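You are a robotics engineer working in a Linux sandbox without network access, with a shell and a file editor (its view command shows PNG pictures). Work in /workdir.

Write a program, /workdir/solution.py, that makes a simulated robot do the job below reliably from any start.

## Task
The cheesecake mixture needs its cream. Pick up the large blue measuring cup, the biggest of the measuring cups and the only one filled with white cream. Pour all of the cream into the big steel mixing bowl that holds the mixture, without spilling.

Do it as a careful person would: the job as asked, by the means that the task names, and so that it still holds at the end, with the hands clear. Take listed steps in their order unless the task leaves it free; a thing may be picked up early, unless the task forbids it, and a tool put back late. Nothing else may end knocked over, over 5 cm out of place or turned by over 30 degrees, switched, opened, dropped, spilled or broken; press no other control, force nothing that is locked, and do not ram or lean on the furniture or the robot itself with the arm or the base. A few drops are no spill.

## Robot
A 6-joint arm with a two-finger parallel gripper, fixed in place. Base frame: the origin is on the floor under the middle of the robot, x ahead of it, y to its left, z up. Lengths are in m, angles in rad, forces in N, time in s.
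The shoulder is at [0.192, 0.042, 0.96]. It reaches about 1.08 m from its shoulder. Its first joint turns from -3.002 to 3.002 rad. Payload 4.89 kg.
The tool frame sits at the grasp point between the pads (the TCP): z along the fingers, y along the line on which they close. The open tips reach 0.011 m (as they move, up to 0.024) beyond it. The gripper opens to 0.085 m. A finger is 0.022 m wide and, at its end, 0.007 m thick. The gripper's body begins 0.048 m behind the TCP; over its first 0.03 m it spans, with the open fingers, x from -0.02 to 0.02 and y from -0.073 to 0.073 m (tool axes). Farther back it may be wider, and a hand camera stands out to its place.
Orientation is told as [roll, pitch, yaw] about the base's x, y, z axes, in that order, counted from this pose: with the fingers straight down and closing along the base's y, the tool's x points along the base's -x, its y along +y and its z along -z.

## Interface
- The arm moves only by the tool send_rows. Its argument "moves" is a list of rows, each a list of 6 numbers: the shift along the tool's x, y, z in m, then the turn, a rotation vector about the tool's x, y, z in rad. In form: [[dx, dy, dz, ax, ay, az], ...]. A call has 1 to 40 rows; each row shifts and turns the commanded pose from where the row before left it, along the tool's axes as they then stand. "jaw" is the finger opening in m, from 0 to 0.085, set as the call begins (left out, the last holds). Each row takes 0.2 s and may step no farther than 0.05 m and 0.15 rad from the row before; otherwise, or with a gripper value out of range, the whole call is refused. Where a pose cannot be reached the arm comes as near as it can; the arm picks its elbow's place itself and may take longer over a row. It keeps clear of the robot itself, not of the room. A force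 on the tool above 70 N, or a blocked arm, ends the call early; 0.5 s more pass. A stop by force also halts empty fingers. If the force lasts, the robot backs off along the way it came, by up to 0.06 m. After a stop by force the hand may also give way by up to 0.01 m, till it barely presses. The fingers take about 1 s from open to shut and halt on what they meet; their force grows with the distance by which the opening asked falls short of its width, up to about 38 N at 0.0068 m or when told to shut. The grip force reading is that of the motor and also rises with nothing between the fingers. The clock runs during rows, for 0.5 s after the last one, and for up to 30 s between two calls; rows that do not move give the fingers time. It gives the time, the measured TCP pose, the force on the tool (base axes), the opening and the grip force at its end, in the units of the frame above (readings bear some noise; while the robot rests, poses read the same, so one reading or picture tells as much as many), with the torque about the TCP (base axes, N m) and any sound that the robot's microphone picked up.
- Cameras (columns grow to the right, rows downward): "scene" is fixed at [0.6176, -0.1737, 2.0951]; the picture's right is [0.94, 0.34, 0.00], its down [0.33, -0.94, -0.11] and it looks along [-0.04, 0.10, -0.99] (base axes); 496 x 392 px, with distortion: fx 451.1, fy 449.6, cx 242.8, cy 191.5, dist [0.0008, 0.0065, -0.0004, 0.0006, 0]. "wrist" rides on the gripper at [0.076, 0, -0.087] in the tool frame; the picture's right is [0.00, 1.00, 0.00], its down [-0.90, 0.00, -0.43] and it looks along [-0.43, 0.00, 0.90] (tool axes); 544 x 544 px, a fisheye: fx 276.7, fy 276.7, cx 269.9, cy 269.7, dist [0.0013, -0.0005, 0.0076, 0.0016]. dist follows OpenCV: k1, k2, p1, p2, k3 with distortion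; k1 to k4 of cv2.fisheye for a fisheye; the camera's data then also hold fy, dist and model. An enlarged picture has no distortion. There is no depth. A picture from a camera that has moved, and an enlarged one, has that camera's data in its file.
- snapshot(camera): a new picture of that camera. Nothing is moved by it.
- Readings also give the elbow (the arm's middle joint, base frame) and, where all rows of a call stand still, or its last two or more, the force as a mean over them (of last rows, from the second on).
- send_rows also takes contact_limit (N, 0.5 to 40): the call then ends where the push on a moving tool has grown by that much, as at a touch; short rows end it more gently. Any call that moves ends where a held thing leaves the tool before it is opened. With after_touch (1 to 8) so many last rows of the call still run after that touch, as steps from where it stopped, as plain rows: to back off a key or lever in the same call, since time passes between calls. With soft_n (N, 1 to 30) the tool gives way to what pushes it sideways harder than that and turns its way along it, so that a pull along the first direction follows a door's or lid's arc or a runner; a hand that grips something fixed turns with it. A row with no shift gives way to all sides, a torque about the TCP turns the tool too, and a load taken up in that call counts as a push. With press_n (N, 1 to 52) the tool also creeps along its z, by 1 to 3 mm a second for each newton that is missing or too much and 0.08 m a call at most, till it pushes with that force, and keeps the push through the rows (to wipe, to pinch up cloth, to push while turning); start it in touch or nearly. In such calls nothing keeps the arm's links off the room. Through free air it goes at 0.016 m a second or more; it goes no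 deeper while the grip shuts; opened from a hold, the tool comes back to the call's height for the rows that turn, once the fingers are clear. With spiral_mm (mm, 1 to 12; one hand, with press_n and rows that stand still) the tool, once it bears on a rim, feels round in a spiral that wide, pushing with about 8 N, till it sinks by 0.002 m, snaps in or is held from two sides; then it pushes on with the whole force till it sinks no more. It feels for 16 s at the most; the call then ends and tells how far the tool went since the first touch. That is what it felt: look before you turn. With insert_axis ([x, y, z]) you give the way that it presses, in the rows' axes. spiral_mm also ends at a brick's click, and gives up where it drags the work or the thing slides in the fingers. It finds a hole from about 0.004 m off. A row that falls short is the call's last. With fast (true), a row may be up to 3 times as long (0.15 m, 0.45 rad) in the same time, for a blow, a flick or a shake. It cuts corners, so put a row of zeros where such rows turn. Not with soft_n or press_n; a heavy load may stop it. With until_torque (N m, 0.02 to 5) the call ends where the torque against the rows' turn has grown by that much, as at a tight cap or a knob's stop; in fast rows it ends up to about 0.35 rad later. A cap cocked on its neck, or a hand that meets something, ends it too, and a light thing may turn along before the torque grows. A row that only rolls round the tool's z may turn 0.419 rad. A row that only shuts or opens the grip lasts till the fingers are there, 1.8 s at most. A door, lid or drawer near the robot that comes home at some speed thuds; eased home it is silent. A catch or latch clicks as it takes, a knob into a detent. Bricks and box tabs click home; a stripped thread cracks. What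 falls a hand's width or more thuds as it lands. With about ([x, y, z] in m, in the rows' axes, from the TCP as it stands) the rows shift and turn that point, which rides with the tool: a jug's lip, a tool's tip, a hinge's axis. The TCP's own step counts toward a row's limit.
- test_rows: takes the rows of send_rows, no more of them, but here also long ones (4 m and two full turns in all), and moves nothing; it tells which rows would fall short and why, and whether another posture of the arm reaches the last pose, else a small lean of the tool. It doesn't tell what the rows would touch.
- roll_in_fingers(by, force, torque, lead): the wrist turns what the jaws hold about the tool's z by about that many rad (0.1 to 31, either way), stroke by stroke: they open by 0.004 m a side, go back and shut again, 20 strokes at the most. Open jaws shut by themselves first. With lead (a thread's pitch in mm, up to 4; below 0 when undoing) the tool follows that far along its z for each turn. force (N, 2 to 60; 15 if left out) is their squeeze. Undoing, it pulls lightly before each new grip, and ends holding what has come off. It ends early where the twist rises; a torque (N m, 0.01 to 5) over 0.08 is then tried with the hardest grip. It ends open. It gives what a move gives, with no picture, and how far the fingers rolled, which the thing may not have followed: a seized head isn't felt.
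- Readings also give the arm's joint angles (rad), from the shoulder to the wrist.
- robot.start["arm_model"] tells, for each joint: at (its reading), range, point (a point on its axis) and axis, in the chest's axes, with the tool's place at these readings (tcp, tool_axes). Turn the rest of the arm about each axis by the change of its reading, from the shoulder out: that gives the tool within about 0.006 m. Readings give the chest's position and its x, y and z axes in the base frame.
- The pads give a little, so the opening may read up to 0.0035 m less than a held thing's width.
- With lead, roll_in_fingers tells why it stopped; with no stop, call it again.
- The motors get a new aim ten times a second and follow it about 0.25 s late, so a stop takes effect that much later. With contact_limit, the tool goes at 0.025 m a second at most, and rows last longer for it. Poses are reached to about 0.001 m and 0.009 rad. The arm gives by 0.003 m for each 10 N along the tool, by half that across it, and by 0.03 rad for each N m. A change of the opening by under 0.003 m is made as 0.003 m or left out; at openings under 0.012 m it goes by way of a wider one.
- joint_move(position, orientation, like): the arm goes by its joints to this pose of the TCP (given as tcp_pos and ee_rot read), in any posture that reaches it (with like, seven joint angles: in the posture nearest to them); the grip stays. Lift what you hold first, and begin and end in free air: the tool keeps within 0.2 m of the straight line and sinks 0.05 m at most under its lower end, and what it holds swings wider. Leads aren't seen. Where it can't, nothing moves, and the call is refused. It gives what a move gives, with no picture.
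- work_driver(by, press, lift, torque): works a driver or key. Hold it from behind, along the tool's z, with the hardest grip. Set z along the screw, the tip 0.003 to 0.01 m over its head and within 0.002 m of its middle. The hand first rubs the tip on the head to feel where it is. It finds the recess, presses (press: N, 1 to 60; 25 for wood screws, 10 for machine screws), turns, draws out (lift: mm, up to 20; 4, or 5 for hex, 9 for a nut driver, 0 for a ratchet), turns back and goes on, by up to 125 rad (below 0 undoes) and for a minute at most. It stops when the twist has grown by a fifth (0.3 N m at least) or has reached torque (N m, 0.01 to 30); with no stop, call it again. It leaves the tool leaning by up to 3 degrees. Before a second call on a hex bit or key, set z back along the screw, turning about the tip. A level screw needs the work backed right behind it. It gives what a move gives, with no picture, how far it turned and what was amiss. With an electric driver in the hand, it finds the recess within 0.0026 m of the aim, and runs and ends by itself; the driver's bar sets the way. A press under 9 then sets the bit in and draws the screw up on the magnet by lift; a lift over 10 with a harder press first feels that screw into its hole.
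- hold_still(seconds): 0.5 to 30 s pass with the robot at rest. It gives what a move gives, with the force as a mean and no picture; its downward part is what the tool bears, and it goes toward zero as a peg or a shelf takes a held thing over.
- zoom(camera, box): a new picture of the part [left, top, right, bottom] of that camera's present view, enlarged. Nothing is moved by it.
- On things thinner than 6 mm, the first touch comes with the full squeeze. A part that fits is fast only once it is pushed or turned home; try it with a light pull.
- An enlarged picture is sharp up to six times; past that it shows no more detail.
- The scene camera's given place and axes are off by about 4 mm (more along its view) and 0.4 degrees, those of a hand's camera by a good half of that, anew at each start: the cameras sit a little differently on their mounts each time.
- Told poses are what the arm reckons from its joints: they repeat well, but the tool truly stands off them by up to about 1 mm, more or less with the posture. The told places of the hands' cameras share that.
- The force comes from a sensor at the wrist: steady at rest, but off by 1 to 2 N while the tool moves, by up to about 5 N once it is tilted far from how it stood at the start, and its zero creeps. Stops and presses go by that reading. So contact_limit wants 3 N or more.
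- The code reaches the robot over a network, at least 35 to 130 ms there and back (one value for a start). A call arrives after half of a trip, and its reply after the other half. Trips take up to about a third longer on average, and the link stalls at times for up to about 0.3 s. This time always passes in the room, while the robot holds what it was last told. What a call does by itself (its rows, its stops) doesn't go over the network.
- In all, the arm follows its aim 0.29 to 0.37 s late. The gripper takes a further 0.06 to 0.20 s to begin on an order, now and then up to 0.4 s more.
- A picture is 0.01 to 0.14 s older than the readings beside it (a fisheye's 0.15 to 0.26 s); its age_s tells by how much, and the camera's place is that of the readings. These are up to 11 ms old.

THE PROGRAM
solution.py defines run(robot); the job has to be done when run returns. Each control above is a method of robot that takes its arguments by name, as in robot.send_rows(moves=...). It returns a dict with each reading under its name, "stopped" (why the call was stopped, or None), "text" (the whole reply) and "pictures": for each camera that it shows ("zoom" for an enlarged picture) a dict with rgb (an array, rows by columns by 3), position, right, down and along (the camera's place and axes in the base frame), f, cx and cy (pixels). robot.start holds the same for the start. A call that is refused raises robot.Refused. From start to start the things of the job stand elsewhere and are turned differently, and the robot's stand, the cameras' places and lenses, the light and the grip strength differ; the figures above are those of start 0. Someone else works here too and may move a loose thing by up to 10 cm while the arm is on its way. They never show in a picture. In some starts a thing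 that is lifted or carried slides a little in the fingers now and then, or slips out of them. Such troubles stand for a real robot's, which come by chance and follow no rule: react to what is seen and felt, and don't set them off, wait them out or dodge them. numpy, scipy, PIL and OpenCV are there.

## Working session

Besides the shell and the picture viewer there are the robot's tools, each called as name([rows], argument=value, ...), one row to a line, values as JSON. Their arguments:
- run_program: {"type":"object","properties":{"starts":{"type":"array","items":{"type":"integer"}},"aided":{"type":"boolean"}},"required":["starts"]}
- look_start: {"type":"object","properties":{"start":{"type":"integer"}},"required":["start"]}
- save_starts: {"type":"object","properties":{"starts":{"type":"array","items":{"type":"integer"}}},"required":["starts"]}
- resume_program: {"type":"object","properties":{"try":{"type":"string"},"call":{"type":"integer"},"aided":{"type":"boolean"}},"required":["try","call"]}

Start 0 reads:
time: 0.0
tcp_pos: [0.3174, -0.3691, 1.2915]
ee_rot: [0.0, -0.002, -0.002]
ft_force: [0.0, 0.0, 0.0]
wrist_torque: [0.0, 0.0, 0.0]
grip_width: 0.0853
gripper_force: 0.0
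joint angles: [-1.265, -0.079, 0.0, 1.257, 1.18, 1.569, -1.264]
elbow: [0.057, 0.0339, 1.3841]
chest position: [0.0, 0.0001, 0.96]
chest axes: [[1.0, 0.0, 0.0], [0.0, 1.0, 0.0], [0.0, 0.0, 1.0]]
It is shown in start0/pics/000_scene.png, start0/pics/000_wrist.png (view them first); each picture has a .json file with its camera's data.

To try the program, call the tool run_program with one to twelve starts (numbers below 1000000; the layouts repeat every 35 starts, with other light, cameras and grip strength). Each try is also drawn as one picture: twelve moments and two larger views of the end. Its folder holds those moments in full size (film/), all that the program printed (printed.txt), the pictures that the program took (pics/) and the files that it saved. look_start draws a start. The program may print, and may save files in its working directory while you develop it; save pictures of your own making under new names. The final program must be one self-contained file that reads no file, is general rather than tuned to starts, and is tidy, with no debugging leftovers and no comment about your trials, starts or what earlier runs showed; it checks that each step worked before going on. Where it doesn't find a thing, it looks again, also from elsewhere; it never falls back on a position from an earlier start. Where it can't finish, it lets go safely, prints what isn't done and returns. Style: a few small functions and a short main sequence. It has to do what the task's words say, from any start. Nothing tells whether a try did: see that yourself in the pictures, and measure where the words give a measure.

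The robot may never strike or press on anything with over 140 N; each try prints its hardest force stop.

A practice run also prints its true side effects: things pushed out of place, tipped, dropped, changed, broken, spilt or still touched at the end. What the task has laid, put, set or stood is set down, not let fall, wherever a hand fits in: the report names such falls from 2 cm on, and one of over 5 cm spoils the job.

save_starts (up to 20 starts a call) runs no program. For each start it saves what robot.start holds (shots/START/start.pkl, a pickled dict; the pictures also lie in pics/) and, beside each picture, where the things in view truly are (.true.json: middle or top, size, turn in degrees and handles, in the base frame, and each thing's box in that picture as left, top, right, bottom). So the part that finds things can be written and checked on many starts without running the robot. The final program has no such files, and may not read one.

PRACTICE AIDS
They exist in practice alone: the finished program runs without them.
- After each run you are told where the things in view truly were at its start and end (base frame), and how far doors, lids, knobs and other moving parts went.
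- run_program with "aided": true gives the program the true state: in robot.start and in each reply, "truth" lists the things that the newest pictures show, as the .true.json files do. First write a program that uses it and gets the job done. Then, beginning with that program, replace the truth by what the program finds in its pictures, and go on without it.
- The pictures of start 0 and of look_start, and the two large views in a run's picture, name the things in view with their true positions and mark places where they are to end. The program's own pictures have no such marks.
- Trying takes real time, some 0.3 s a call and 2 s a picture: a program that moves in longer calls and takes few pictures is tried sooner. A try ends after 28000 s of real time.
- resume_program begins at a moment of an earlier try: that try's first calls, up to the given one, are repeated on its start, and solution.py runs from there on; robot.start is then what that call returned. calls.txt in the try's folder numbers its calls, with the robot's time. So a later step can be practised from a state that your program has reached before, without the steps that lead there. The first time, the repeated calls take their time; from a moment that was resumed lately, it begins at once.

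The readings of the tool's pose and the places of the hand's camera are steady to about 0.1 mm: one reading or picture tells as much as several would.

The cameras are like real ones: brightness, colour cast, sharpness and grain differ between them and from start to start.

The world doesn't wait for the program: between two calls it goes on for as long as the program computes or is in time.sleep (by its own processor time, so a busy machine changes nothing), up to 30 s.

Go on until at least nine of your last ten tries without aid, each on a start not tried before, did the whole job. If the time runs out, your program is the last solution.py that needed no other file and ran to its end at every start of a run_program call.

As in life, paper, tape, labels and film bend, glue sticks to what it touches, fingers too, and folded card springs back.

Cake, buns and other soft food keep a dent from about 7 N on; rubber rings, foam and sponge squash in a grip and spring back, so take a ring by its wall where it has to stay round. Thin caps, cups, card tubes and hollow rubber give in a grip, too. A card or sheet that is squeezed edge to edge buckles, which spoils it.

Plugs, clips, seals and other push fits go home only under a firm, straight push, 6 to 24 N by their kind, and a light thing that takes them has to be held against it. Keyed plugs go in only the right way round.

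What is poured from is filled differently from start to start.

```bash
cd /workdir; ls -laR . | head -50; cat start0/pics/*.json
```

```text
.:
total 16
drwxr-xr-x  4 agent agent 4096 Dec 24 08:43 .
drwxr-xr-x 22 root  root  4096 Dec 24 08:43 ..
drwxr-xr-x  2 agent agent 4096 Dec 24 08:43 pics
drwxr-xr-x  3 agent agent 4096 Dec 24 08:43 start0

./pics:
total 8
drwxr-xr-x 2 agent agent 4096 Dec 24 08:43 .
drwxr-xr-x 4 agent agent 4096 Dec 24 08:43 ..

./start0:
total 12
drwxr-xr-x 3 agent agent 4096 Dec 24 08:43 .
drwxr-xr-x 4 agent agent 4096 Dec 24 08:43 ..
drwxr-xr-x 2 agent agent 4096 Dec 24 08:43 pics

./start0/pics:
total 716
drwxr-xr-x 2 agent agent   4096 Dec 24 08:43 .
drwxr-xr-x 3 agent agent   4096 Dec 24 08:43 ..
-rw-r--r-- 1 agent agent    275 Jan  1  1970 000_scene.json
-rw-r--r-- 1 agent agent 350023 Jan  1  1970 000_scene.png
-rw-r--r-- 1 agent agent    272 Jan  1  1970 000_wrist.json
-rw-r--r-- 1 agent agent 364530 Jan  1  1970 000_wrist.png
{"position": [0.6176, -0.1737, 2.0951], "right": [0.942, 0.3356, 0.0], "down": [0.3336, -0.9363, -0.1099], "along": [-0.0369, 0.1035, -0.9939], "f": 451.1, "cx": 242.8, "cy": 191.5, "fy": 449.6, "dist": [0.0008, 0.0065, -0.0004, 0.0006, 0], "model": "radial", "age_s": 0.041}{"position": [0.2412, -0.3693, 1.3789], "right": [0.0026, 1.0, 0.0001], "down": [0.9026, -0.0024, 0.4304], "along": [0.4304, -0.0011, -0.9026], "f": 276.7, "cx": 269.9, "cy": 269.7, "fy": 276.7, "dist": [0.0013, -0.0005, 0.0076, 0.0016], "model": "fisheye", "age_s": 0.19}
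```

View /workdir/start0/pics/000_scene.png

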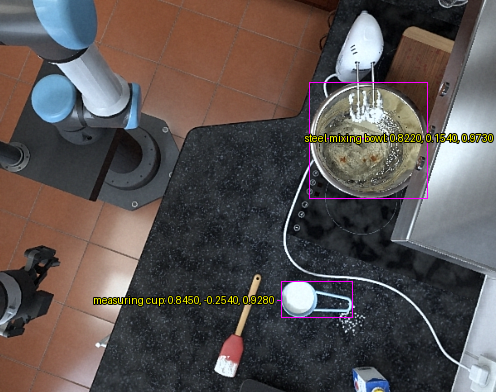

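View /workdir/start0/pics/000_wrist.png

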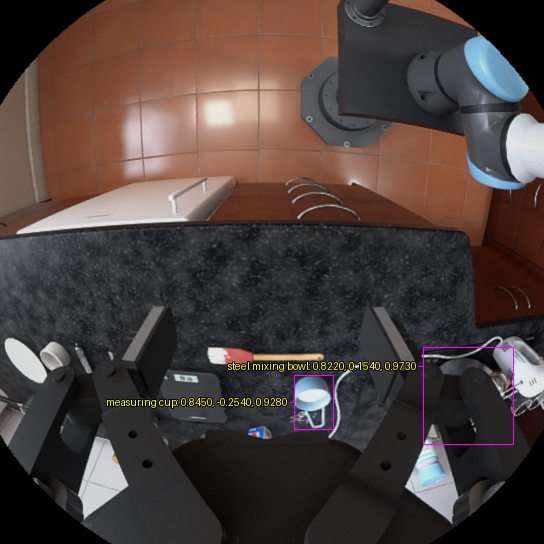

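save_starts(starts=[0,1,2,3,4,5,6,7,8,9,10,11,12,13,14,15,16,17,18,19])

```text
shots/0: start.pkl, pics/000_scene.true.json, pics/000_wrist.true.json
shots/1: start.pkl, pics/000_scene.true.json, pics/000_wrist.true.json
shots/2: start.pkl, pics/000_scene.true.json, pics/000_wrist.true.json
shots/3: start.pkl, pics/000_scene.true.json, pics/000_wrist.true.json
shots/4: start.pkl, pics/000_scene.true.json, pics/000_wrist.true.json
shots/5: start.pkl, pics/000_scene.true.json, pics/000_wrist.true.json
shots/6: start.pkl, pics/000_scene.true.json, pics/000_wrist.true.json
shots/7: start.pkl, pics/000_scene.true.json, pics/000_wrist.true.json
shots/8: start.pkl, pics/000_scene.true.json, pics/000_wrist.true.json
shots/9: start.pkl, pics/000_scene.true.json, pics/000_wrist.true.json
shots/10: start.pkl, pics/000_scene.true.json, pics/000_wrist.true.json
shots/11: start.pkl, pics/000_scene.true.json, pics/000_wrist.true.json
shots/12: start.pkl, pics/000_scene.true.json, pics/000_wrist.true.json
shots/13: start.pkl, pics/000_scene.true.json, pics/000_wrist.true.json
shots/14: start.pkl, pics/000_scene.true.json, pics/000_wrist.true.json
shots/15: start.pkl, pics/000_scene.true.json, pics/000_wrist.true.json
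shots/16: start.pkl, pics/000_scene.true.json, pics/000_wrist.true.json
shots/17: start.pkl, pics/000_scene.true.json, pics/000_wrist.true.json
shots/18: start.pkl, pics/000_scene.true.json, pics/000_wrist.true.json
shots/19: start.pkl, pics/000_scene.true.json, pics/000_wrist.true.json
```

```bash
cd /workdir; ls -R shots | head -30; cat shots/0/pics/*.true.json; nproc; python3 -c "import cv2,scipy,numpy,sys;print(cv2.__version__,scipy.__version__,numpy.__version__,sys.version)"; pip list 2>/dev/null
```

```text
shots:
0
1
10
11
12
13
14
15
16
17
18
19
2
3
4
5
6
7
8
9

shots/0:
pics
start.pkl

shots/0/pics:
000_scene.json
000_scene.png
000_scene.true.json
{"time_s": 0.0, "things": [{"name": "measuring cup", "centre": [0.845, -0.254, 0.928], "size": [0.179, 0.09, 0.055], "yaw": 13.0, "tilt": 0, "foot_top_z": [0.9, 0.955], "box": [281, 281, 352, 317]}, {"name": "steel mixing bowl", "centre": [0.822, 0.154, 0.973], "size": [0.285, 0.285, 0.139], "yaw": -90.0, "tilt": 0, "foot_top_z": [0.903, 1.042], "box": [309, 82, 427, 198]}]}{"time_s": 0.0, "things": [{"name": "measuring cup", "centre": [0.845, -0.254, 0.928], "size": [0.179, 0.09, 0.055], "yaw": 13.0, "tilt": 0, "foot_top_z": [0.9, 0.955], "box": [294, 375, 333, 429]}, {"name": "steel mixing bowl", "centre": [0.822, 0.154, 0.973], "size": [0.285, 0.285, 0.139], "yaw": -90.0, "tilt": 0, "foot_top_z": [0.903, 1.042], "box": [423, 347, 513, 444]}]}2
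4.12.0 1.16.1 2.3.5 3.13.15 (main, Aug  5 2026, 12:25:43) [GCC 15.3.0]
```

save_starts(starts=[20,21,22,23,24,25,26,27,28,29,30,31,32,33,34])

```text
shots/20: start.pkl, pics/000_scene.true.json, pics/000_wrist.true.json
shots/21: start.pkl, pics/000_scene.true.json, pics/000_wrist.true.json
shots/22: start.pkl, pics/000_scene.true.json, pics/000_wrist.true.json
shots/23: start.pkl, pics/000_scene.true.json, pics/000_wrist.true.json
shots/24: start.pkl, pics/000_scene.true.json, pics/000_wrist.true.json
shots/25: start.pkl, pics/000_scene.true.json, pics/000_wrist.true.json
shots/26: start.pkl, pics/000_scene.true.json, pics/000_wrist.true.json
shots/27: start.pkl, pics/000_scene.true.json, pics/000_wrist.true.json
shots/28: start.pkl, pics/000_scene.true.json, pics/000_wrist.true.json
shots/29: start.pkl, pics/000_scene.true.json, pics/000_wrist.true.json
shots/30: start.pkl, pics/000_scene.true.json, pics/000_wrist.true.json
shots/31: start.pkl, pics/000_scene.true.json, pics/000_wrist.true.json
shots/32: start.pkl, pics/000_scene.true.json, pics/000_wrist.true.json
shots/33: start.pkl, pics/000_scene.true.json, pics/000_wrist.true.json
shots/34: start.pkl, pics/000_scene.true.json, pics/000_wrist.true.json
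```

```bash
cd /workdir; python3 -c "
import pickle,json,glob
s=pickle.load(open('shots/0/start.pkl','rb'))
for k,v in s.items():
    if k=='pictures':
        for c,p in v.items(): print(c,{a:(b if a!='rgb' else b.shape) for a,b in p.items()})
    else: print(k,repr(v))
for i in range(35):
    s=pickle.load(open(f'shots/{i}/start.pkl','rb'))
    t={}
    for f in glob.glob(f'shots/{i}/pics/*.true.json'):
        for th in json.load(open(f))['things']: t[th['name']]=th
    print(i,s['tcp_pos'],s['ee_rot'],s['pictures']['scene']['position'],s['pictures']['scene']['rgb'].shape)
    for n,th in t.items(): print('    ',n,th['centre'],th['size'],th['yaw'],th['foot_top_z'])
"
```

```text
stopped None
text 'time: 0.0\ntcp_pos: [0.3174, -0.3691, 1.2915]\nee_rot: [0.0, -0.002, -0.002]\nft_force: [0.0, 0.0, 0.0]\nwrist_torque: [0.0, 0.0, 0.0]\ngrip_width: 0.0853\ngripper_force: 0.0\njoint angles: [-1.265, -0.079, 0.0, 1.257, 1.18, 1.569, -1.264]\nelbow: [0.057, 0.0339, 1.3841]\nchest position: [0.0, 0.0001, 0.96]\nchest axes: [[1.0, 0.0, 0.0], [0.0, 1.0, 0.0], [0.0, 0.0, 1.0]]'
time 0.0
tcp_pos [0.3174, -0.3691, 1.2915]
ee_rot [0.0, -0.002, -0.002]
ft_force [0.0, 0.0, 0.0]
wrist_torque [0.0, 0.0, 0.0]
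grip_width 0.0853
gripper_force 0.0
joint angles [-1.265, -0.079, 0.0, 1.257, 1.18, 1.569, -1.264]
elbow [0.057, 0.0339, 1.3841]
chest position [0.0, 0.0001, 0.96]
chest axes [[1.0, 0.0, 0.0], [0.0, 1.0, 0.0], [0.0, 0.0, 1.0]]
scene {'position': array([ 0.6176, -0.1737,  2.0951]), 'right': array([0.942 , 0.3356, 0.    ]), 'down': array([ 0.3336, -0.9363, -0.1099]), 'along': array([-0.0369,  0.1035, -0.9939]), 'f': 451.1, 'cx': 242.8, 'cy': 191.5, 'fy': 449.6, 'dist': array([ 0.0008,  0.0065, -0.0004,  0.0006,  0.    ]), 'model': 'radial', 'age_s': 0.041, 'rgb': (392, 496, 3)}
wrist {'position': array([ 0.2412, -0.3693,  1.3789]), 'right': array([2.6e-03, 1.0e+00, 1.0e-04]), 'down': array([ 0.9026, -0.0024,  0.4304]), 'along': array([ 0.4304, -0.0011, -0.9026]), 'f': 276.7, 'cx': 269.9, 'cy': 269.7, 'fy': 276.7, 'dist': array([ 0.0013, -0.0005,  0.0076,  0.0016]), 'model': 'fisheye', 'age_s': 0.19, 'rgb': (544, 544, 3)}
arm_model {'at': [-1.26484, -0.07802, 0.0, 1.25734, 1.18019, 1.56992, -1.26379], 'range': [[-2.96706, 2.96706], [-1.65806, 1.95477], [0.0, 0.0], [0.03491, 2.86234], [-1.15192, 4.76475], [-2.96706, 2.96706], [-3.05433, 3.05433]], 'point': [[0.06, 0.0, 0.0], [0.1916, 0.0416, 0.0], [0.1916, 0.0416, 0.0], [0.0567, 0.0337, 0.4237], [0.1658, -0.3118, 0.5733], [0.2869, -0.2736, 0.5733], [0.3172, -0.369, 0.4734]], 'axis': [[0.0, 0.0, 1.0], [0.9536, 0.3011, 0.0], [0.0, 0.0, 0.0], [0.9536, 0.3011, 0.0], [-0.9536, -0.3011, 0.0], [-0.3011, 0.9536, -0.0009], [0.0011, -0.0006, -1.0]], 'slides': [False, False, False, False, False, False, False], 'tcp': [0.3173, -0.3691, 0.3313], 'tool_axes': [[-1.0, 0.0012, -0.0011], [0.0012, 1.0, -0.0006], [0.0011, -0.0006, -1.0]]}
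0 [0.3174, -0.3691, 1.2915] [0.0, -0.002, -0.002] [ 0.6176 -0.1737  2.0951] (392, 496, 3)
     measuring cup [0.845, -0.254, 0.928] [0.179, 0.09, 0.055] 13.0 [0.9, 0.955]
     steel mixing bowl [0.822, 0.154, 0.973] [0.285, 0.285, 0.139] -90.0 [0.903, 1.042]
1 [0.3876, -0.0184, 1.3221] [0.0, -0.002, 0.0] [0.5331 0.0885 2.1164] (392, 496, 3)
     measuring cup [0.935, -0.248, 0.928] [0.179, 0.09, 0.055] 176.0 [0.9, 0.955]
     steel mixing bowl [0.823, 0.204, 0.973] [0.285, 0.285, 0.139] -90.0 [0.903, 1.042]
2 [0.3533, 0.1605, 1.2907] [0.0, 0.0, 0.0] [ 0.4837 -0.1635  2.0655] (392, 496, 3)
     measuring cup [0.791, -0.248, 0.928] [0.179, 0.09, 0.055] -80.0 [0.9, 0.955]
     steel mixing bowl [0.773, 0.204, 0.973] [0.285, 0.285, 0.139] -90.0 [0.903, 1.042]
     beater [0.706, 0.309, 1.057] [0.05, 0.05, 0.166] 19.0 [1.023, 1.091]
3 [0.3026, -0.3651, 1.3293] [0.0, 0.0, -0.002] [ 0.5015 -0.3199  2.0752] (392, 496, 3)
     measuring cup [0.847, -0.295, 0.928] [0.179, 0.09, 0.055] 4.0 [0.9, 0.955]
     steel mixing bowl [0.773, 0.154, 0.973] [0.285, 0.285, 0.139] -90.0 [0.903, 1.042]
4 [0.3534, 0.1599, 1.2905] [0.0, 0.0, -0.001] [ 0.5595 -0.005   2.13  ] (392, 496, 3)
     measuring cup [1.002, -0.169, 0.928] [0.179, 0.09, 0.055] 5.0 [0.9, 0.955]
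     steel mixing bowl [0.823, 0.204, 0.973] [0.285, 0.285, 0.139] -90.0 [0.903, 1.042]
5 [0.3248, 0.213, 1.2906] [0.0, -0.002, 0.0] [0.5188 0.1343 2.1257] (392, 496, 3)
     measuring cup [0.882, -0.232, 0.928] [0.179, 0.09, 0.055] -66.0 [0.9, 0.955]
     steel mixing bowl [0.823, 0.204, 0.973] [0.285, 0.285, 0.139] -90.0 [0.903, 1.042]
6 [0.4386, -0.0896, 1.2913] [-0.003, 0.0, 0.0] [ 0.5367 -0.2057  2.0862] (392, 496, 3)
     measuring cup [0.845, -0.362, 0.928] [0.179, 0.09, 0.055] 56.0 [0.9, 0.955]
     steel mixing bowl [0.823, 0.104, 0.973] [0.285, 0.285, 0.139] -90.0 [0.903, 1.042]
7 [0.3536, 0.1595, 1.3644] [0.002, 0.0, 0.0] [ 0.5649 -0.0134  2.1593] (392, 496, 3)
     measuring cup [0.893, -0.357, 0.928] [0.179, 0.09, 0.055] -124.0 [0.9, 0.955]
     steel mixing bowl [0.823, 0.154, 0.973] [0.285, 0.285, 0.139] -90.0 [0.903, 1.042]
8 [0.3824, 0.0654, 1.2911] [0.0, 0.0, 0.0] [0.4392 0.108  2.0644] (392, 496, 3)
     measuring cup [0.85, -0.154, 0.928] [0.179, 0.09, 0.055] 61.0 [0.9, 0.955]
     steel mixing bowl [0.772, 0.204, 0.973] [0.285, 0.285, 0.139] -90.0 [0.903, 1.042]
9 [0.3863, 0.0393, 1.3508] [-0.002, 0.002, 0.0] [ 0.5613 -0.3183  2.1092] (392, 496, 3)
     measuring cup [0.87, -0.347, 0.928] [0.179, 0.09, 0.055] 42.0 [0.9, 0.955]
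     steel mixing bowl [0.823, 0.154, 0.973] [0.285, 0.285, 0.139] -90.0 [0.903, 1.042]
10 [0.3582, 0.1474, 1.3555] [0.0, 0.0, -0.002] [0.5033 0.35   2.0309] (392, 496, 3)
     measuring cup [0.833, -0.215, 0.928] [0.179, 0.09, 0.055] 138.0 [0.9, 0.955]
     steel mixing bowl [0.823, 0.204, 0.973] [0.285, 0.285, 0.139] -90.0 [0.903, 1.042]
11 [0.3418, -0.1841, 1.2905] [0.0, 0.0, 0.0] [ 0.3516 -0.0362  2.0804] (392, 496, 3)
     measuring cup [0.96, -0.137, 0.928] [0.179, 0.09, 0.055] 35.0 [0.9, 0.955]
     steel mixing bowl [0.722, 0.254, 0.973] [0.285, 0.285, 0.139] -90.0 [0.903, 1.042]
12 [0.4302, 0.0588, 1.3525] [0.0, -0.002, -0.002] [0.4442 0.0332 2.0685] (392, 496, 3)
     measuring cup [0.96, -0.139, 0.928] [0.179, 0.09, 0.055] 19.0 [0.9, 0.955]
     steel mixing bowl [0.723, 0.254, 0.973] [0.285, 0.285, 0.139] -90.0 [0.903, 1.042]Traceback (most recent call last):
  File "<string>", line 14, in <module>
    for n,th in t.items(): print('    ',n,th['centre'],th['size'],th['yaw'],th['foot_top_z'])
                                                       ~~^^^^^^^^
KeyError: 'size'
```

```bash
cd /workdir; python3 -c "
import pickle,json,glob
for i in range(13,35):
    s=pickle.load(open(f'shots/{i}/start.pkl','rb'))
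    t={}
    for f in glob.glob(f'shots/{i}/pics/*.true.json'):
        for th in json.load(open(f))['things']: t[th['name']]=th
    print(i,s['tcp_pos'],s['chest position'],s['pictures']['scene']['position'],s['pictures']['scene']['rgb'].shape, s['joint angles'])
    for n,th in t.items(): print('    ',{k:v for k,v in th.items() if k!='box'})
from PIL import Image
import numpy as np
for k in range(3):
    M=Image.new('RGB',(496*4,392*3))
    for j in range(12):
        i=k*12+j
        if i>34: break
        s=pickle.load(open(f'shots/{i}/start.pkl','rb'))
        M.paste(Image.fromarray(s['pictures']['scene']['rgb']),(j%4*496,j//4*392))
    M.save(f'/tmp/m{k}.png')
"
```

```text
13 [0.2842, -0.2641, 1.3244] [-0.0, -0.0002, 0.9601] [ 0.5309 -0.0988  2.1441] (392, 496, 3) [-1.264, -0.284, 0.0, 1.325, 1.042, 1.571, -1.264]
     {'name': 'measuring cup', 'centre': [0.892, -0.21, 0.928], 'size': [0.179, 0.09, 0.055], 'yaw': -133.0, 'tilt': 0, 'foot_top_z': [0.9, 0.955]}
     {'name': 'steel mixing bowl', 'centre': [0.823, 0.204, 0.973], 'size': [0.285, 0.285, 0.139], 'yaw': -90.0, 'tilt': 0, 'foot_top_z': [0.903, 1.042]}
14 [0.3665, 0.1275, 1.2908] [-0.0001, 0.0, 0.96] [0.4963 0.1623 2.088 ] (392, 496, 3) [-0.021, -0.354, 0.0, 1.464, 1.11, 1.571, -0.021]
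     {'name': 'measuring cup', 'centre': [0.839, -0.345, 0.928], 'size': [0.179, 0.09, 0.055], 'yaw': 160.0, 'tilt': 0, 'foot_top_z': [0.9, 0.955]}
     {'name': 'steel mixing bowl', 'centre': [0.822, 0.154, 0.973], 'size': [0.285, 0.285, 0.139], 'yaw': -90.0, 'tilt': 0, 'foot_top_z': [0.903, 1.042]}
15 [0.3213, -0.2176, 1.3416] [0.0001, -0.0001, 0.9602] [ 0.3091 -0.0064  2.0692] (392, 496, 3) [-1.1, -0.276, 0.0, 1.267, 0.991, 1.571, -1.1]
     {'name': 'measuring cup', 'centre': [0.917, -0.184, 0.928], 'size': [0.179, 0.09, 0.055], 'yaw': -159.0, 'tilt': 0, 'foot_top_z': [0.9, 0.955]}
     {'name': 'steel mixing bowl', 'centre': [0.773, 0.204, 0.973], 'size': [0.285, 0.285, 0.139], 'yaw': -90.0, 'tilt': 0, 'foot_top_z': [0.903, 1.042]}
16 [0.4414, 0.0055, 1.2908] [0.0001, 0.0001, 0.9601] [0.4874 0.1743 2.0861] (392, 496, 3) [-0.344, -0.239, 0.0, 1.389, 1.15, 1.571, -0.344]
     {'name': 'measuring cup', 'centre': [0.983, 0.02, 0.928], 'size': [0.179, 0.09, 0.055], 'yaw': 15.0, 'tilt': 0, 'foot_top_z': [0.9, 0.955]}
     {'name': 'steel mixing bowl', 'centre': [0.723, 0.454, 0.973], 'size': [0.285, 0.285, 0.139], 'yaw': -90.0, 'tilt': 0, 'foot_top_z': [0.903, 1.042]}
     {'name': 'silicone spatula', 'centre': [0.59, -0.08, 0.906], 'size': [0.266, 0.054, 0.013], 'yaw': -90.0, 'tilt': 0, 'foot_top_z': [0.9, 0.913], 'handles': [[0.59, -0.031, 0.907]]}
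17 [0.3415, -0.1848, 1.2911] [-0.0, -0.0001, 0.9599] [ 0.5544 -0.2981  2.0548] (392, 496, 3) [-0.991, -0.344, 0.0, 1.457, 1.114, 1.569, -0.991]
     {'name': 'measuring cup', 'centre': [0.816, -0.226, 0.928], 'size': [0.179, 0.09, 0.055], 'yaw': 140.0, 'tilt': 0, 'foot_top_z': [0.9, 0.955]}
     {'name': 'steel mixing bowl', 'centre': [0.772, 0.154, 0.973], 'size': [0.285, 0.285, 0.139], 'yaw': -90.0, 'tilt': 0, 'foot_top_z': [0.903, 1.042]}
18 [0.3751, 0.0979, 1.3484] [-0.0, 0.0001, 0.9601] [ 0.6362 -0.3459  2.0811] (392, 496, 3) [-0.115, -0.288, 0.0, 1.253, 0.965, 1.573, -0.117]
     {'name': 'measuring cup', 'centre': [0.882, -0.306, 0.928], 'size': [0.179, 0.09, 0.055], 'yaw': -42.0, 'tilt': 0, 'foot_top_z': [0.9, 0.955]}
     {'name': 'steel mixing bowl', 'centre': [0.873, 0.154, 0.973], 'size': [0.285, 0.285, 0.139], 'yaw': -90.0, 'tilt': 0, 'foot_top_z': [0.903, 1.042]}
19 [0.3564, -0.1532, 1.3147] [0.0002, -0.0001, 0.9602] [ 0.5814 -0.0163  2.1258] (392, 496, 3) [-0.89, -0.323, 0.0, 1.377, 1.054, 1.571, -0.888]
     {'name': 'measuring cup', 'centre': [0.878, -0.289, 0.928], 'size': [0.179, 0.09, 0.055], 'yaw': -14.0, 'tilt': 0, 'foot_top_z': [0.9, 0.955]}
     {'name': 'steel mixing bowl', 'centre': [0.823, 0.154, 0.973], 'size': [0.285, 0.285, 0.139], 'yaw': -90.0, 'tilt': 0, 'foot_top_z': [0.903, 1.042]}
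20 [0.3879, -0.0035, 1.3465] [0.0001, -0.0, 0.9599] [0.4579 0.0155 2.1096] (392, 496, 3) [-0.431, -0.295, 0.0, 1.264, 0.969, 1.571, -0.431]
     {'name': 'measuring cup', 'centre': [1.001, -0.285, 0.928], 'size': [0.179, 0.09, 0.055], 'yaw': 4.0, 'tilt': 0, 'foot_top_z': [0.9, 0.955]}
     {'name': 'steel mixing bowl', 'centre': [0.773, 0.154, 0.973], 'size': [0.285, 0.285, 0.139], 'yaw': -90.0, 'tilt': 0, 'foot_top_z': [0.903, 1.042]}
     {'name': 'cooker hood low fan button', 'centre': [0.717, 0.0, 1.63], 'handles': [[0.715, 0.0, 1.63]], 'moves': 'slides', 'axis': [1.0, 0.0, 0.0], 'now': -0.0, 'shut_open': [0.0, 0.002]}
     {'name': 'cooker hood high fan button', 'centre': [0.717, -0.035, 1.63], 'handles': [[0.715, -0.035, 1.63]], 'moves': 'slides', 'axis': [1.0, 0.0, 0.0], 'now': -0.0, 'shut_open': [0.0, 0.002]}
     {'name': 'cooker hood light button', 'centre': [0.717, 0.05, 1.63], 'handles': [[0.715, 0.05, 1.63]], 'moves': 'slides', 'axis': [1.0, 0.0, 0.0], 'now': -0.0, 'shut_open': [0.0, 0.002]}
21 [0.3492, -0.1696, 1.3301] [0.0001, -0.0001, 0.96] [ 0.5787 -0.0184  2.1392] (392, 496, 3) [-0.941, -0.3, 0.0, 1.316, 1.016, 1.573, -0.941]
     {'name': 'measuring cup', 'centre': [0.888, -0.335, 0.928], 'size': [0.179, 0.09, 0.055], 'yaw': 177.0, 'tilt': 0, 'foot_top_z': [0.9, 0.955]}
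     {'name': 'steel mixing bowl', 'centre': [0.823, 0.154, 0.973], 'size': [0.285, 0.285, 0.139], 'yaw': -90.0, 'tilt': 0, 'foot_top_z': [0.903, 1.042]}
22 [0.3593, 0.1464, 1.3573] [-0.0, -0.0002, 0.96] [0.5869 0.028  2.1027] (392, 496, 3) [0.04, -0.269, 0.0, 1.215, 0.946, 1.571, 0.04]
     {'name': 'measuring cup', 'centre': [0.835, -0.209, 0.928], 'size': [0.179, 0.09, 0.055], 'yaw': -141.0, 'tilt': 0, 'foot_top_z': [0.9, 0.955]}
     {'name': 'steel mixing bowl', 'centre': [0.823, 0.204, 0.973], 'size': [0.285, 0.285, 0.139], 'yaw': -90.0, 'tilt': 0, 'foot_top_z': [0.903, 1.042]}
23 [0.3873, 0.0173, 1.3732] [0.0001, -0.0001, 0.9601] [0.5865 0.0563 2.1111] (392, 496, 3) [-0.368, -0.255, 0.0, 1.154, 0.897, 1.571, -0.367]
     {'name': 'measuring cup', 'centre': [0.949, -0.234, 0.928], 'size': [0.179, 0.09, 0.055], 'yaw': 7.0, 'tilt': 0, 'foot_top_z': [0.9, 0.955]}
     {'name': 'steel mixing bowl', 'centre': [0.873, 0.154, 0.973], 'size': [0.285, 0.285, 0.139], 'yaw': -90.0, 'tilt': 0, 'foot_top_z': [0.903, 1.042]}
24 [0.3933, 0.2341, 1.2911] [0.0, 0.0001, 0.9601] [ 0.4508 -0.0214  2.0773] (392, 496, 3) [0.278, -0.178, 0.0, 1.344, 1.166, 1.571, 0.278]
     {'name': 'measuring cup', 'centre': [0.907, -0.174, 0.928], 'size': [0.179, 0.09, 0.055], 'yaw': 150.0, 'tilt': 0, 'foot_top_z': [0.9, 0.955]}
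     {'name': 'steel mixing bowl', 'centre': [0.773, 0.204, 0.973], 'size': [0.285, 0.285, 0.139], 'yaw': -90.0, 'tilt': 0, 'foot_top_z': [0.903, 1.042]}
     {'name': 'beater', 'centre': [0.74, 0.321, 1.057], 'size': [0.05, 0.05, 0.166], 'yaw': 19.0, 'tilt': 90, 'foot_top_z': [1.025, 1.089]}
     {'name': 'beater eject button', 'centre': [0.663, 0.485, 1.062], 'handles': [[0.661, 0.49, 1.064]], 'moves': 'slides', 'axis': [0.32, -0.91, -0.24], 'now': -0.0, 'shut_open': [0.0, 0.005]}
25 [0.2921, -0.2553, 1.3236] [-0.0001, 0.0, 0.9599] [ 0.6244 -0.0604  2.2048] (392, 496, 3) [-1.232, -0.286, 0.0, 1.328, 1.04, 1.569, -1.23]
     {'name': 'measuring cup', 'centre': [1.082, -0.234, 0.928], 'size': [0.179, 0.09, 0.055], 'yaw': -4.0, 'tilt': 0, 'foot_top_z': [0.9, 0.955]}
     {'name': 'steel mixing bowl', 'centre': [0.823, 0.204, 0.973], 'size': [0.285, 0.285, 0.139], 'yaw': -90.0, 'tilt': 0, 'foot_top_z': [0.903, 1.042]}
26 [0.2812, 0.2674, 1.2912] [0.0002, 0.0, 0.9599] [0.3601 0.0226 2.0533] (392, 496, 3) [0.483, -0.319, 0.0, 1.443, 1.126, 1.571, 0.485]
     {'name': 'measuring cup', 'centre': [0.852, -0.156, 0.928], 'size': [0.179, 0.09, 0.055], 'yaw': 93.0, 'tilt': 0, 'foot_top_z': [0.9, 0.955]}
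     {'name': 'steel mixing bowl', 'centre': [0.823, 0.204, 0.973], 'size': [0.285, 0.285, 0.139], 'yaw': -90.0, 'tilt': 0, 'foot_top_z': [0.903, 1.042]}
27 [0.3877, -0.0213, 1.3364] [-0.0, -0.0, 0.9597] [ 0.5454 -0.1319  2.0878] (392, 496, 3) [-0.485, -0.309, 0.0, 1.304, 0.995, 1.571, -0.483]
     {'name': 'measuring cup', 'centre': [0.845, -0.277, 0.928], 'size': [0.179, 0.09, 0.055], 'yaw': -162.0, 'tilt': 0, 'foot_top_z': [0.9, 0.955]}
     {'name': 'steel mixing bowl', 'centre': [0.823, 0.154, 0.973], 'size': [0.285, 0.285, 0.139], 'yaw': -90.0, 'tilt': 0, 'foot_top_z': [0.903, 1.042]}
28 [0.2575, -0.2902, 1.3613] [0.0, 0.0, 0.96] [ 0.4338 -0.0586  2.161 ] (392, 496, 3) [-1.365, -0.223, 0.0, 1.171, 0.948, 1.571, -1.365]
     {'name': 'measuring cup', 'centre': [0.976, -0.298, 0.928], 'size': [0.179, 0.09, 0.055], 'yaw': -158.0, 'tilt': 0, 'foot_top_z': [0.9, 0.955]}
     {'name': 'steel mixing bowl', 'centre': [0.823, 0.104, 0.973], 'size': [0.285, 0.285, 0.139], 'yaw': -90.0, 'tilt': 0, 'foot_top_z': [0.903, 1.042]}
29 [0.381, 0.0728, 1.3431] [-0.0, 0.0, 0.9599] [ 0.6408 -0.0992  2.1637] (392, 496, 3) [-0.195, -0.298, 0.0, 1.278, 0.979, 1.571, -0.195]
     {'name': 'measuring cup', 'centre': [1.081, -0.219, 0.928], 'size': [0.179, 0.09, 0.055], 'yaw': -11.0, 'tilt': 0, 'foot_top_z': [0.9, 0.955]}
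     {'name': 'steel mixing bowl', 'centre': [0.823, 0.204, 0.973], 'size': [0.285, 0.285, 0.139], 'yaw': -90.0, 'tilt': 0, 'foot_top_z': [0.903, 1.042]}
30 [0.3877, -0.0182, 1.3606] [-0.0, 0.0001, 0.96] [ 0.4258 -0.3958  2.0713] (392, 496, 3) [-0.476, -0.274, 0.0, 1.206, 0.93, 1.571, -0.476]
     {'name': 'measuring cup', 'centre': [0.835, -0.43, 0.928], 'size': [0.179, 0.09, 0.055], 'yaw': -2.0, 'tilt': 0, 'foot_top_z': [0.9, 0.955]}
     {'name': 'steel mixing bowl', 'centre': [0.773, 0.154, 0.973], 'size': [0.285, 0.285, 0.139], 'yaw': -90.0, 'tilt': 0, 'foot_top_z': [0.903, 1.042]}
     {'name': 'cooker hood high fan button', 'centre': [0.717, -0.035, 1.63], 'handles': [[0.715, -0.035, 1.63]], 'moves': 'slides', 'axis': [1.0, 0.0, 0.0], 'now': -0.0, 'shut_open': [0.0, 0.002]}
     {'name': 'cooker hood low fan button', 'centre': [0.717, 0.0, 1.63], 'handles': [[0.715, 0.0, 1.63]], 'moves': 'slides', 'axis': [1.0, 0.0, 0.0], 'now': -0.0, 'shut_open': [0.0, 0.002]}
31 [0.362, -0.1388, 1.3708] [-0.0, -0.0, 0.9599] [ 0.4431 -0.1792  2.0601] (392, 496, 3) [-0.845, -0.25, 0.0, 1.159, 0.909, 1.571, -0.845]
     {'name': 'measuring cup', 'centre': [0.828, -0.27, 0.928], 'size': [0.179, 0.09, 0.055], 'yaw': 163.0, 'tilt': 0, 'foot_top_z': [0.9, 0.955]}
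     {'name': 'steel mixing bowl', 'centre': [0.773, 0.104, 0.973], 'size': [0.285, 0.285, 0.139], 'yaw': -90.0, 'tilt': 0, 'foot_top_z': [0.903, 1.042]}
     {'name': 'cooker hood high fan button', 'centre': [0.717, -0.085, 1.63], 'handles': [[0.715, -0.085, 1.63]], 'moves': 'slides', 'axis': [1.0, 0.0, 0.0], 'now': -0.0, 'shut_open': [0.0, 0.002]}
     {'name': 'cooker hood low fan button', 'centre': [0.717, -0.05, 1.63], 'handles': [[0.715, -0.05, 1.63]], 'moves': 'slides', 'axis': [1.0, 0.0, 0.0], 'now': -0.0, 'shut_open': [0.0, 0.002]}
32 [0.3706, -0.1158, 1.3692] [-0.0, 0.0002, 0.96] [0.4823 0.1005 2.0994] (392, 496, 3) [-0.773, -0.255, 0.0, 1.168, 0.913, 1.571, -0.773]
     {'name': 'measuring cup', 'centre': [0.888, -0.264, 0.928], 'size': [0.179, 0.09, 0.055], 'yaw': 57.0, 'tilt': 0, 'foot_top_z': [0.9, 0.955]}
     {'name': 'steel mixing bowl', 'centre': [0.823, 0.154, 0.973], 'size': [0.285, 0.285, 0.139], 'yaw': -90.0, 'tilt': 0, 'foot_top_z': [0.903, 1.042]}
33 [0.3868, -0.0347, 1.3552] [-0.0002, -0.0002, 0.9601] [ 0.6649 -0.3652  2.111 ] (392, 496, 3) [-0.525, -0.283, 0.0, 1.229, 0.948, 1.571, -0.525]
     {'name': 'measuring cup', 'centre': [0.832, -0.472, 0.928], 'size': [0.179, 0.09, 0.055], 'yaw': 4.0, 'tilt': 0, 'foot_top_z': [0.9, 0.955]}
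     {'name': 'steel mixing bowl', 'centre': [0.823, 0.104, 0.973], 'size': [0.285, 0.285, 0.139], 'yaw': -90.0, 'tilt': 0, 'foot_top_z': [0.903, 1.042]}
34 [0.3863, 0.0291, 1.291] [0.0001, -0.0001, 0.9601] [ 0.5181 -0.3916  2.0597] (392, 496, 3) [-0.332, -0.365, 0.0, 1.47, 1.105, 1.571, -0.332]
     {'name': 'measuring cup', 'centre': [0.875, -0.383, 0.928], 'size': [0.179, 0.09, 0.055], 'yaw': 174.0, 'tilt': 0, 'foot_top_z': [0.9, 0.955]}
     {'name': 'steel mixing bowl', 'centre': [0.873, 0.154, 0.973], 'size': [0.285, 0.285, 0.139], 'yaw': -90.0, 'tilt': 0, 'foot_top_z': [0.903, 1.042]}
```

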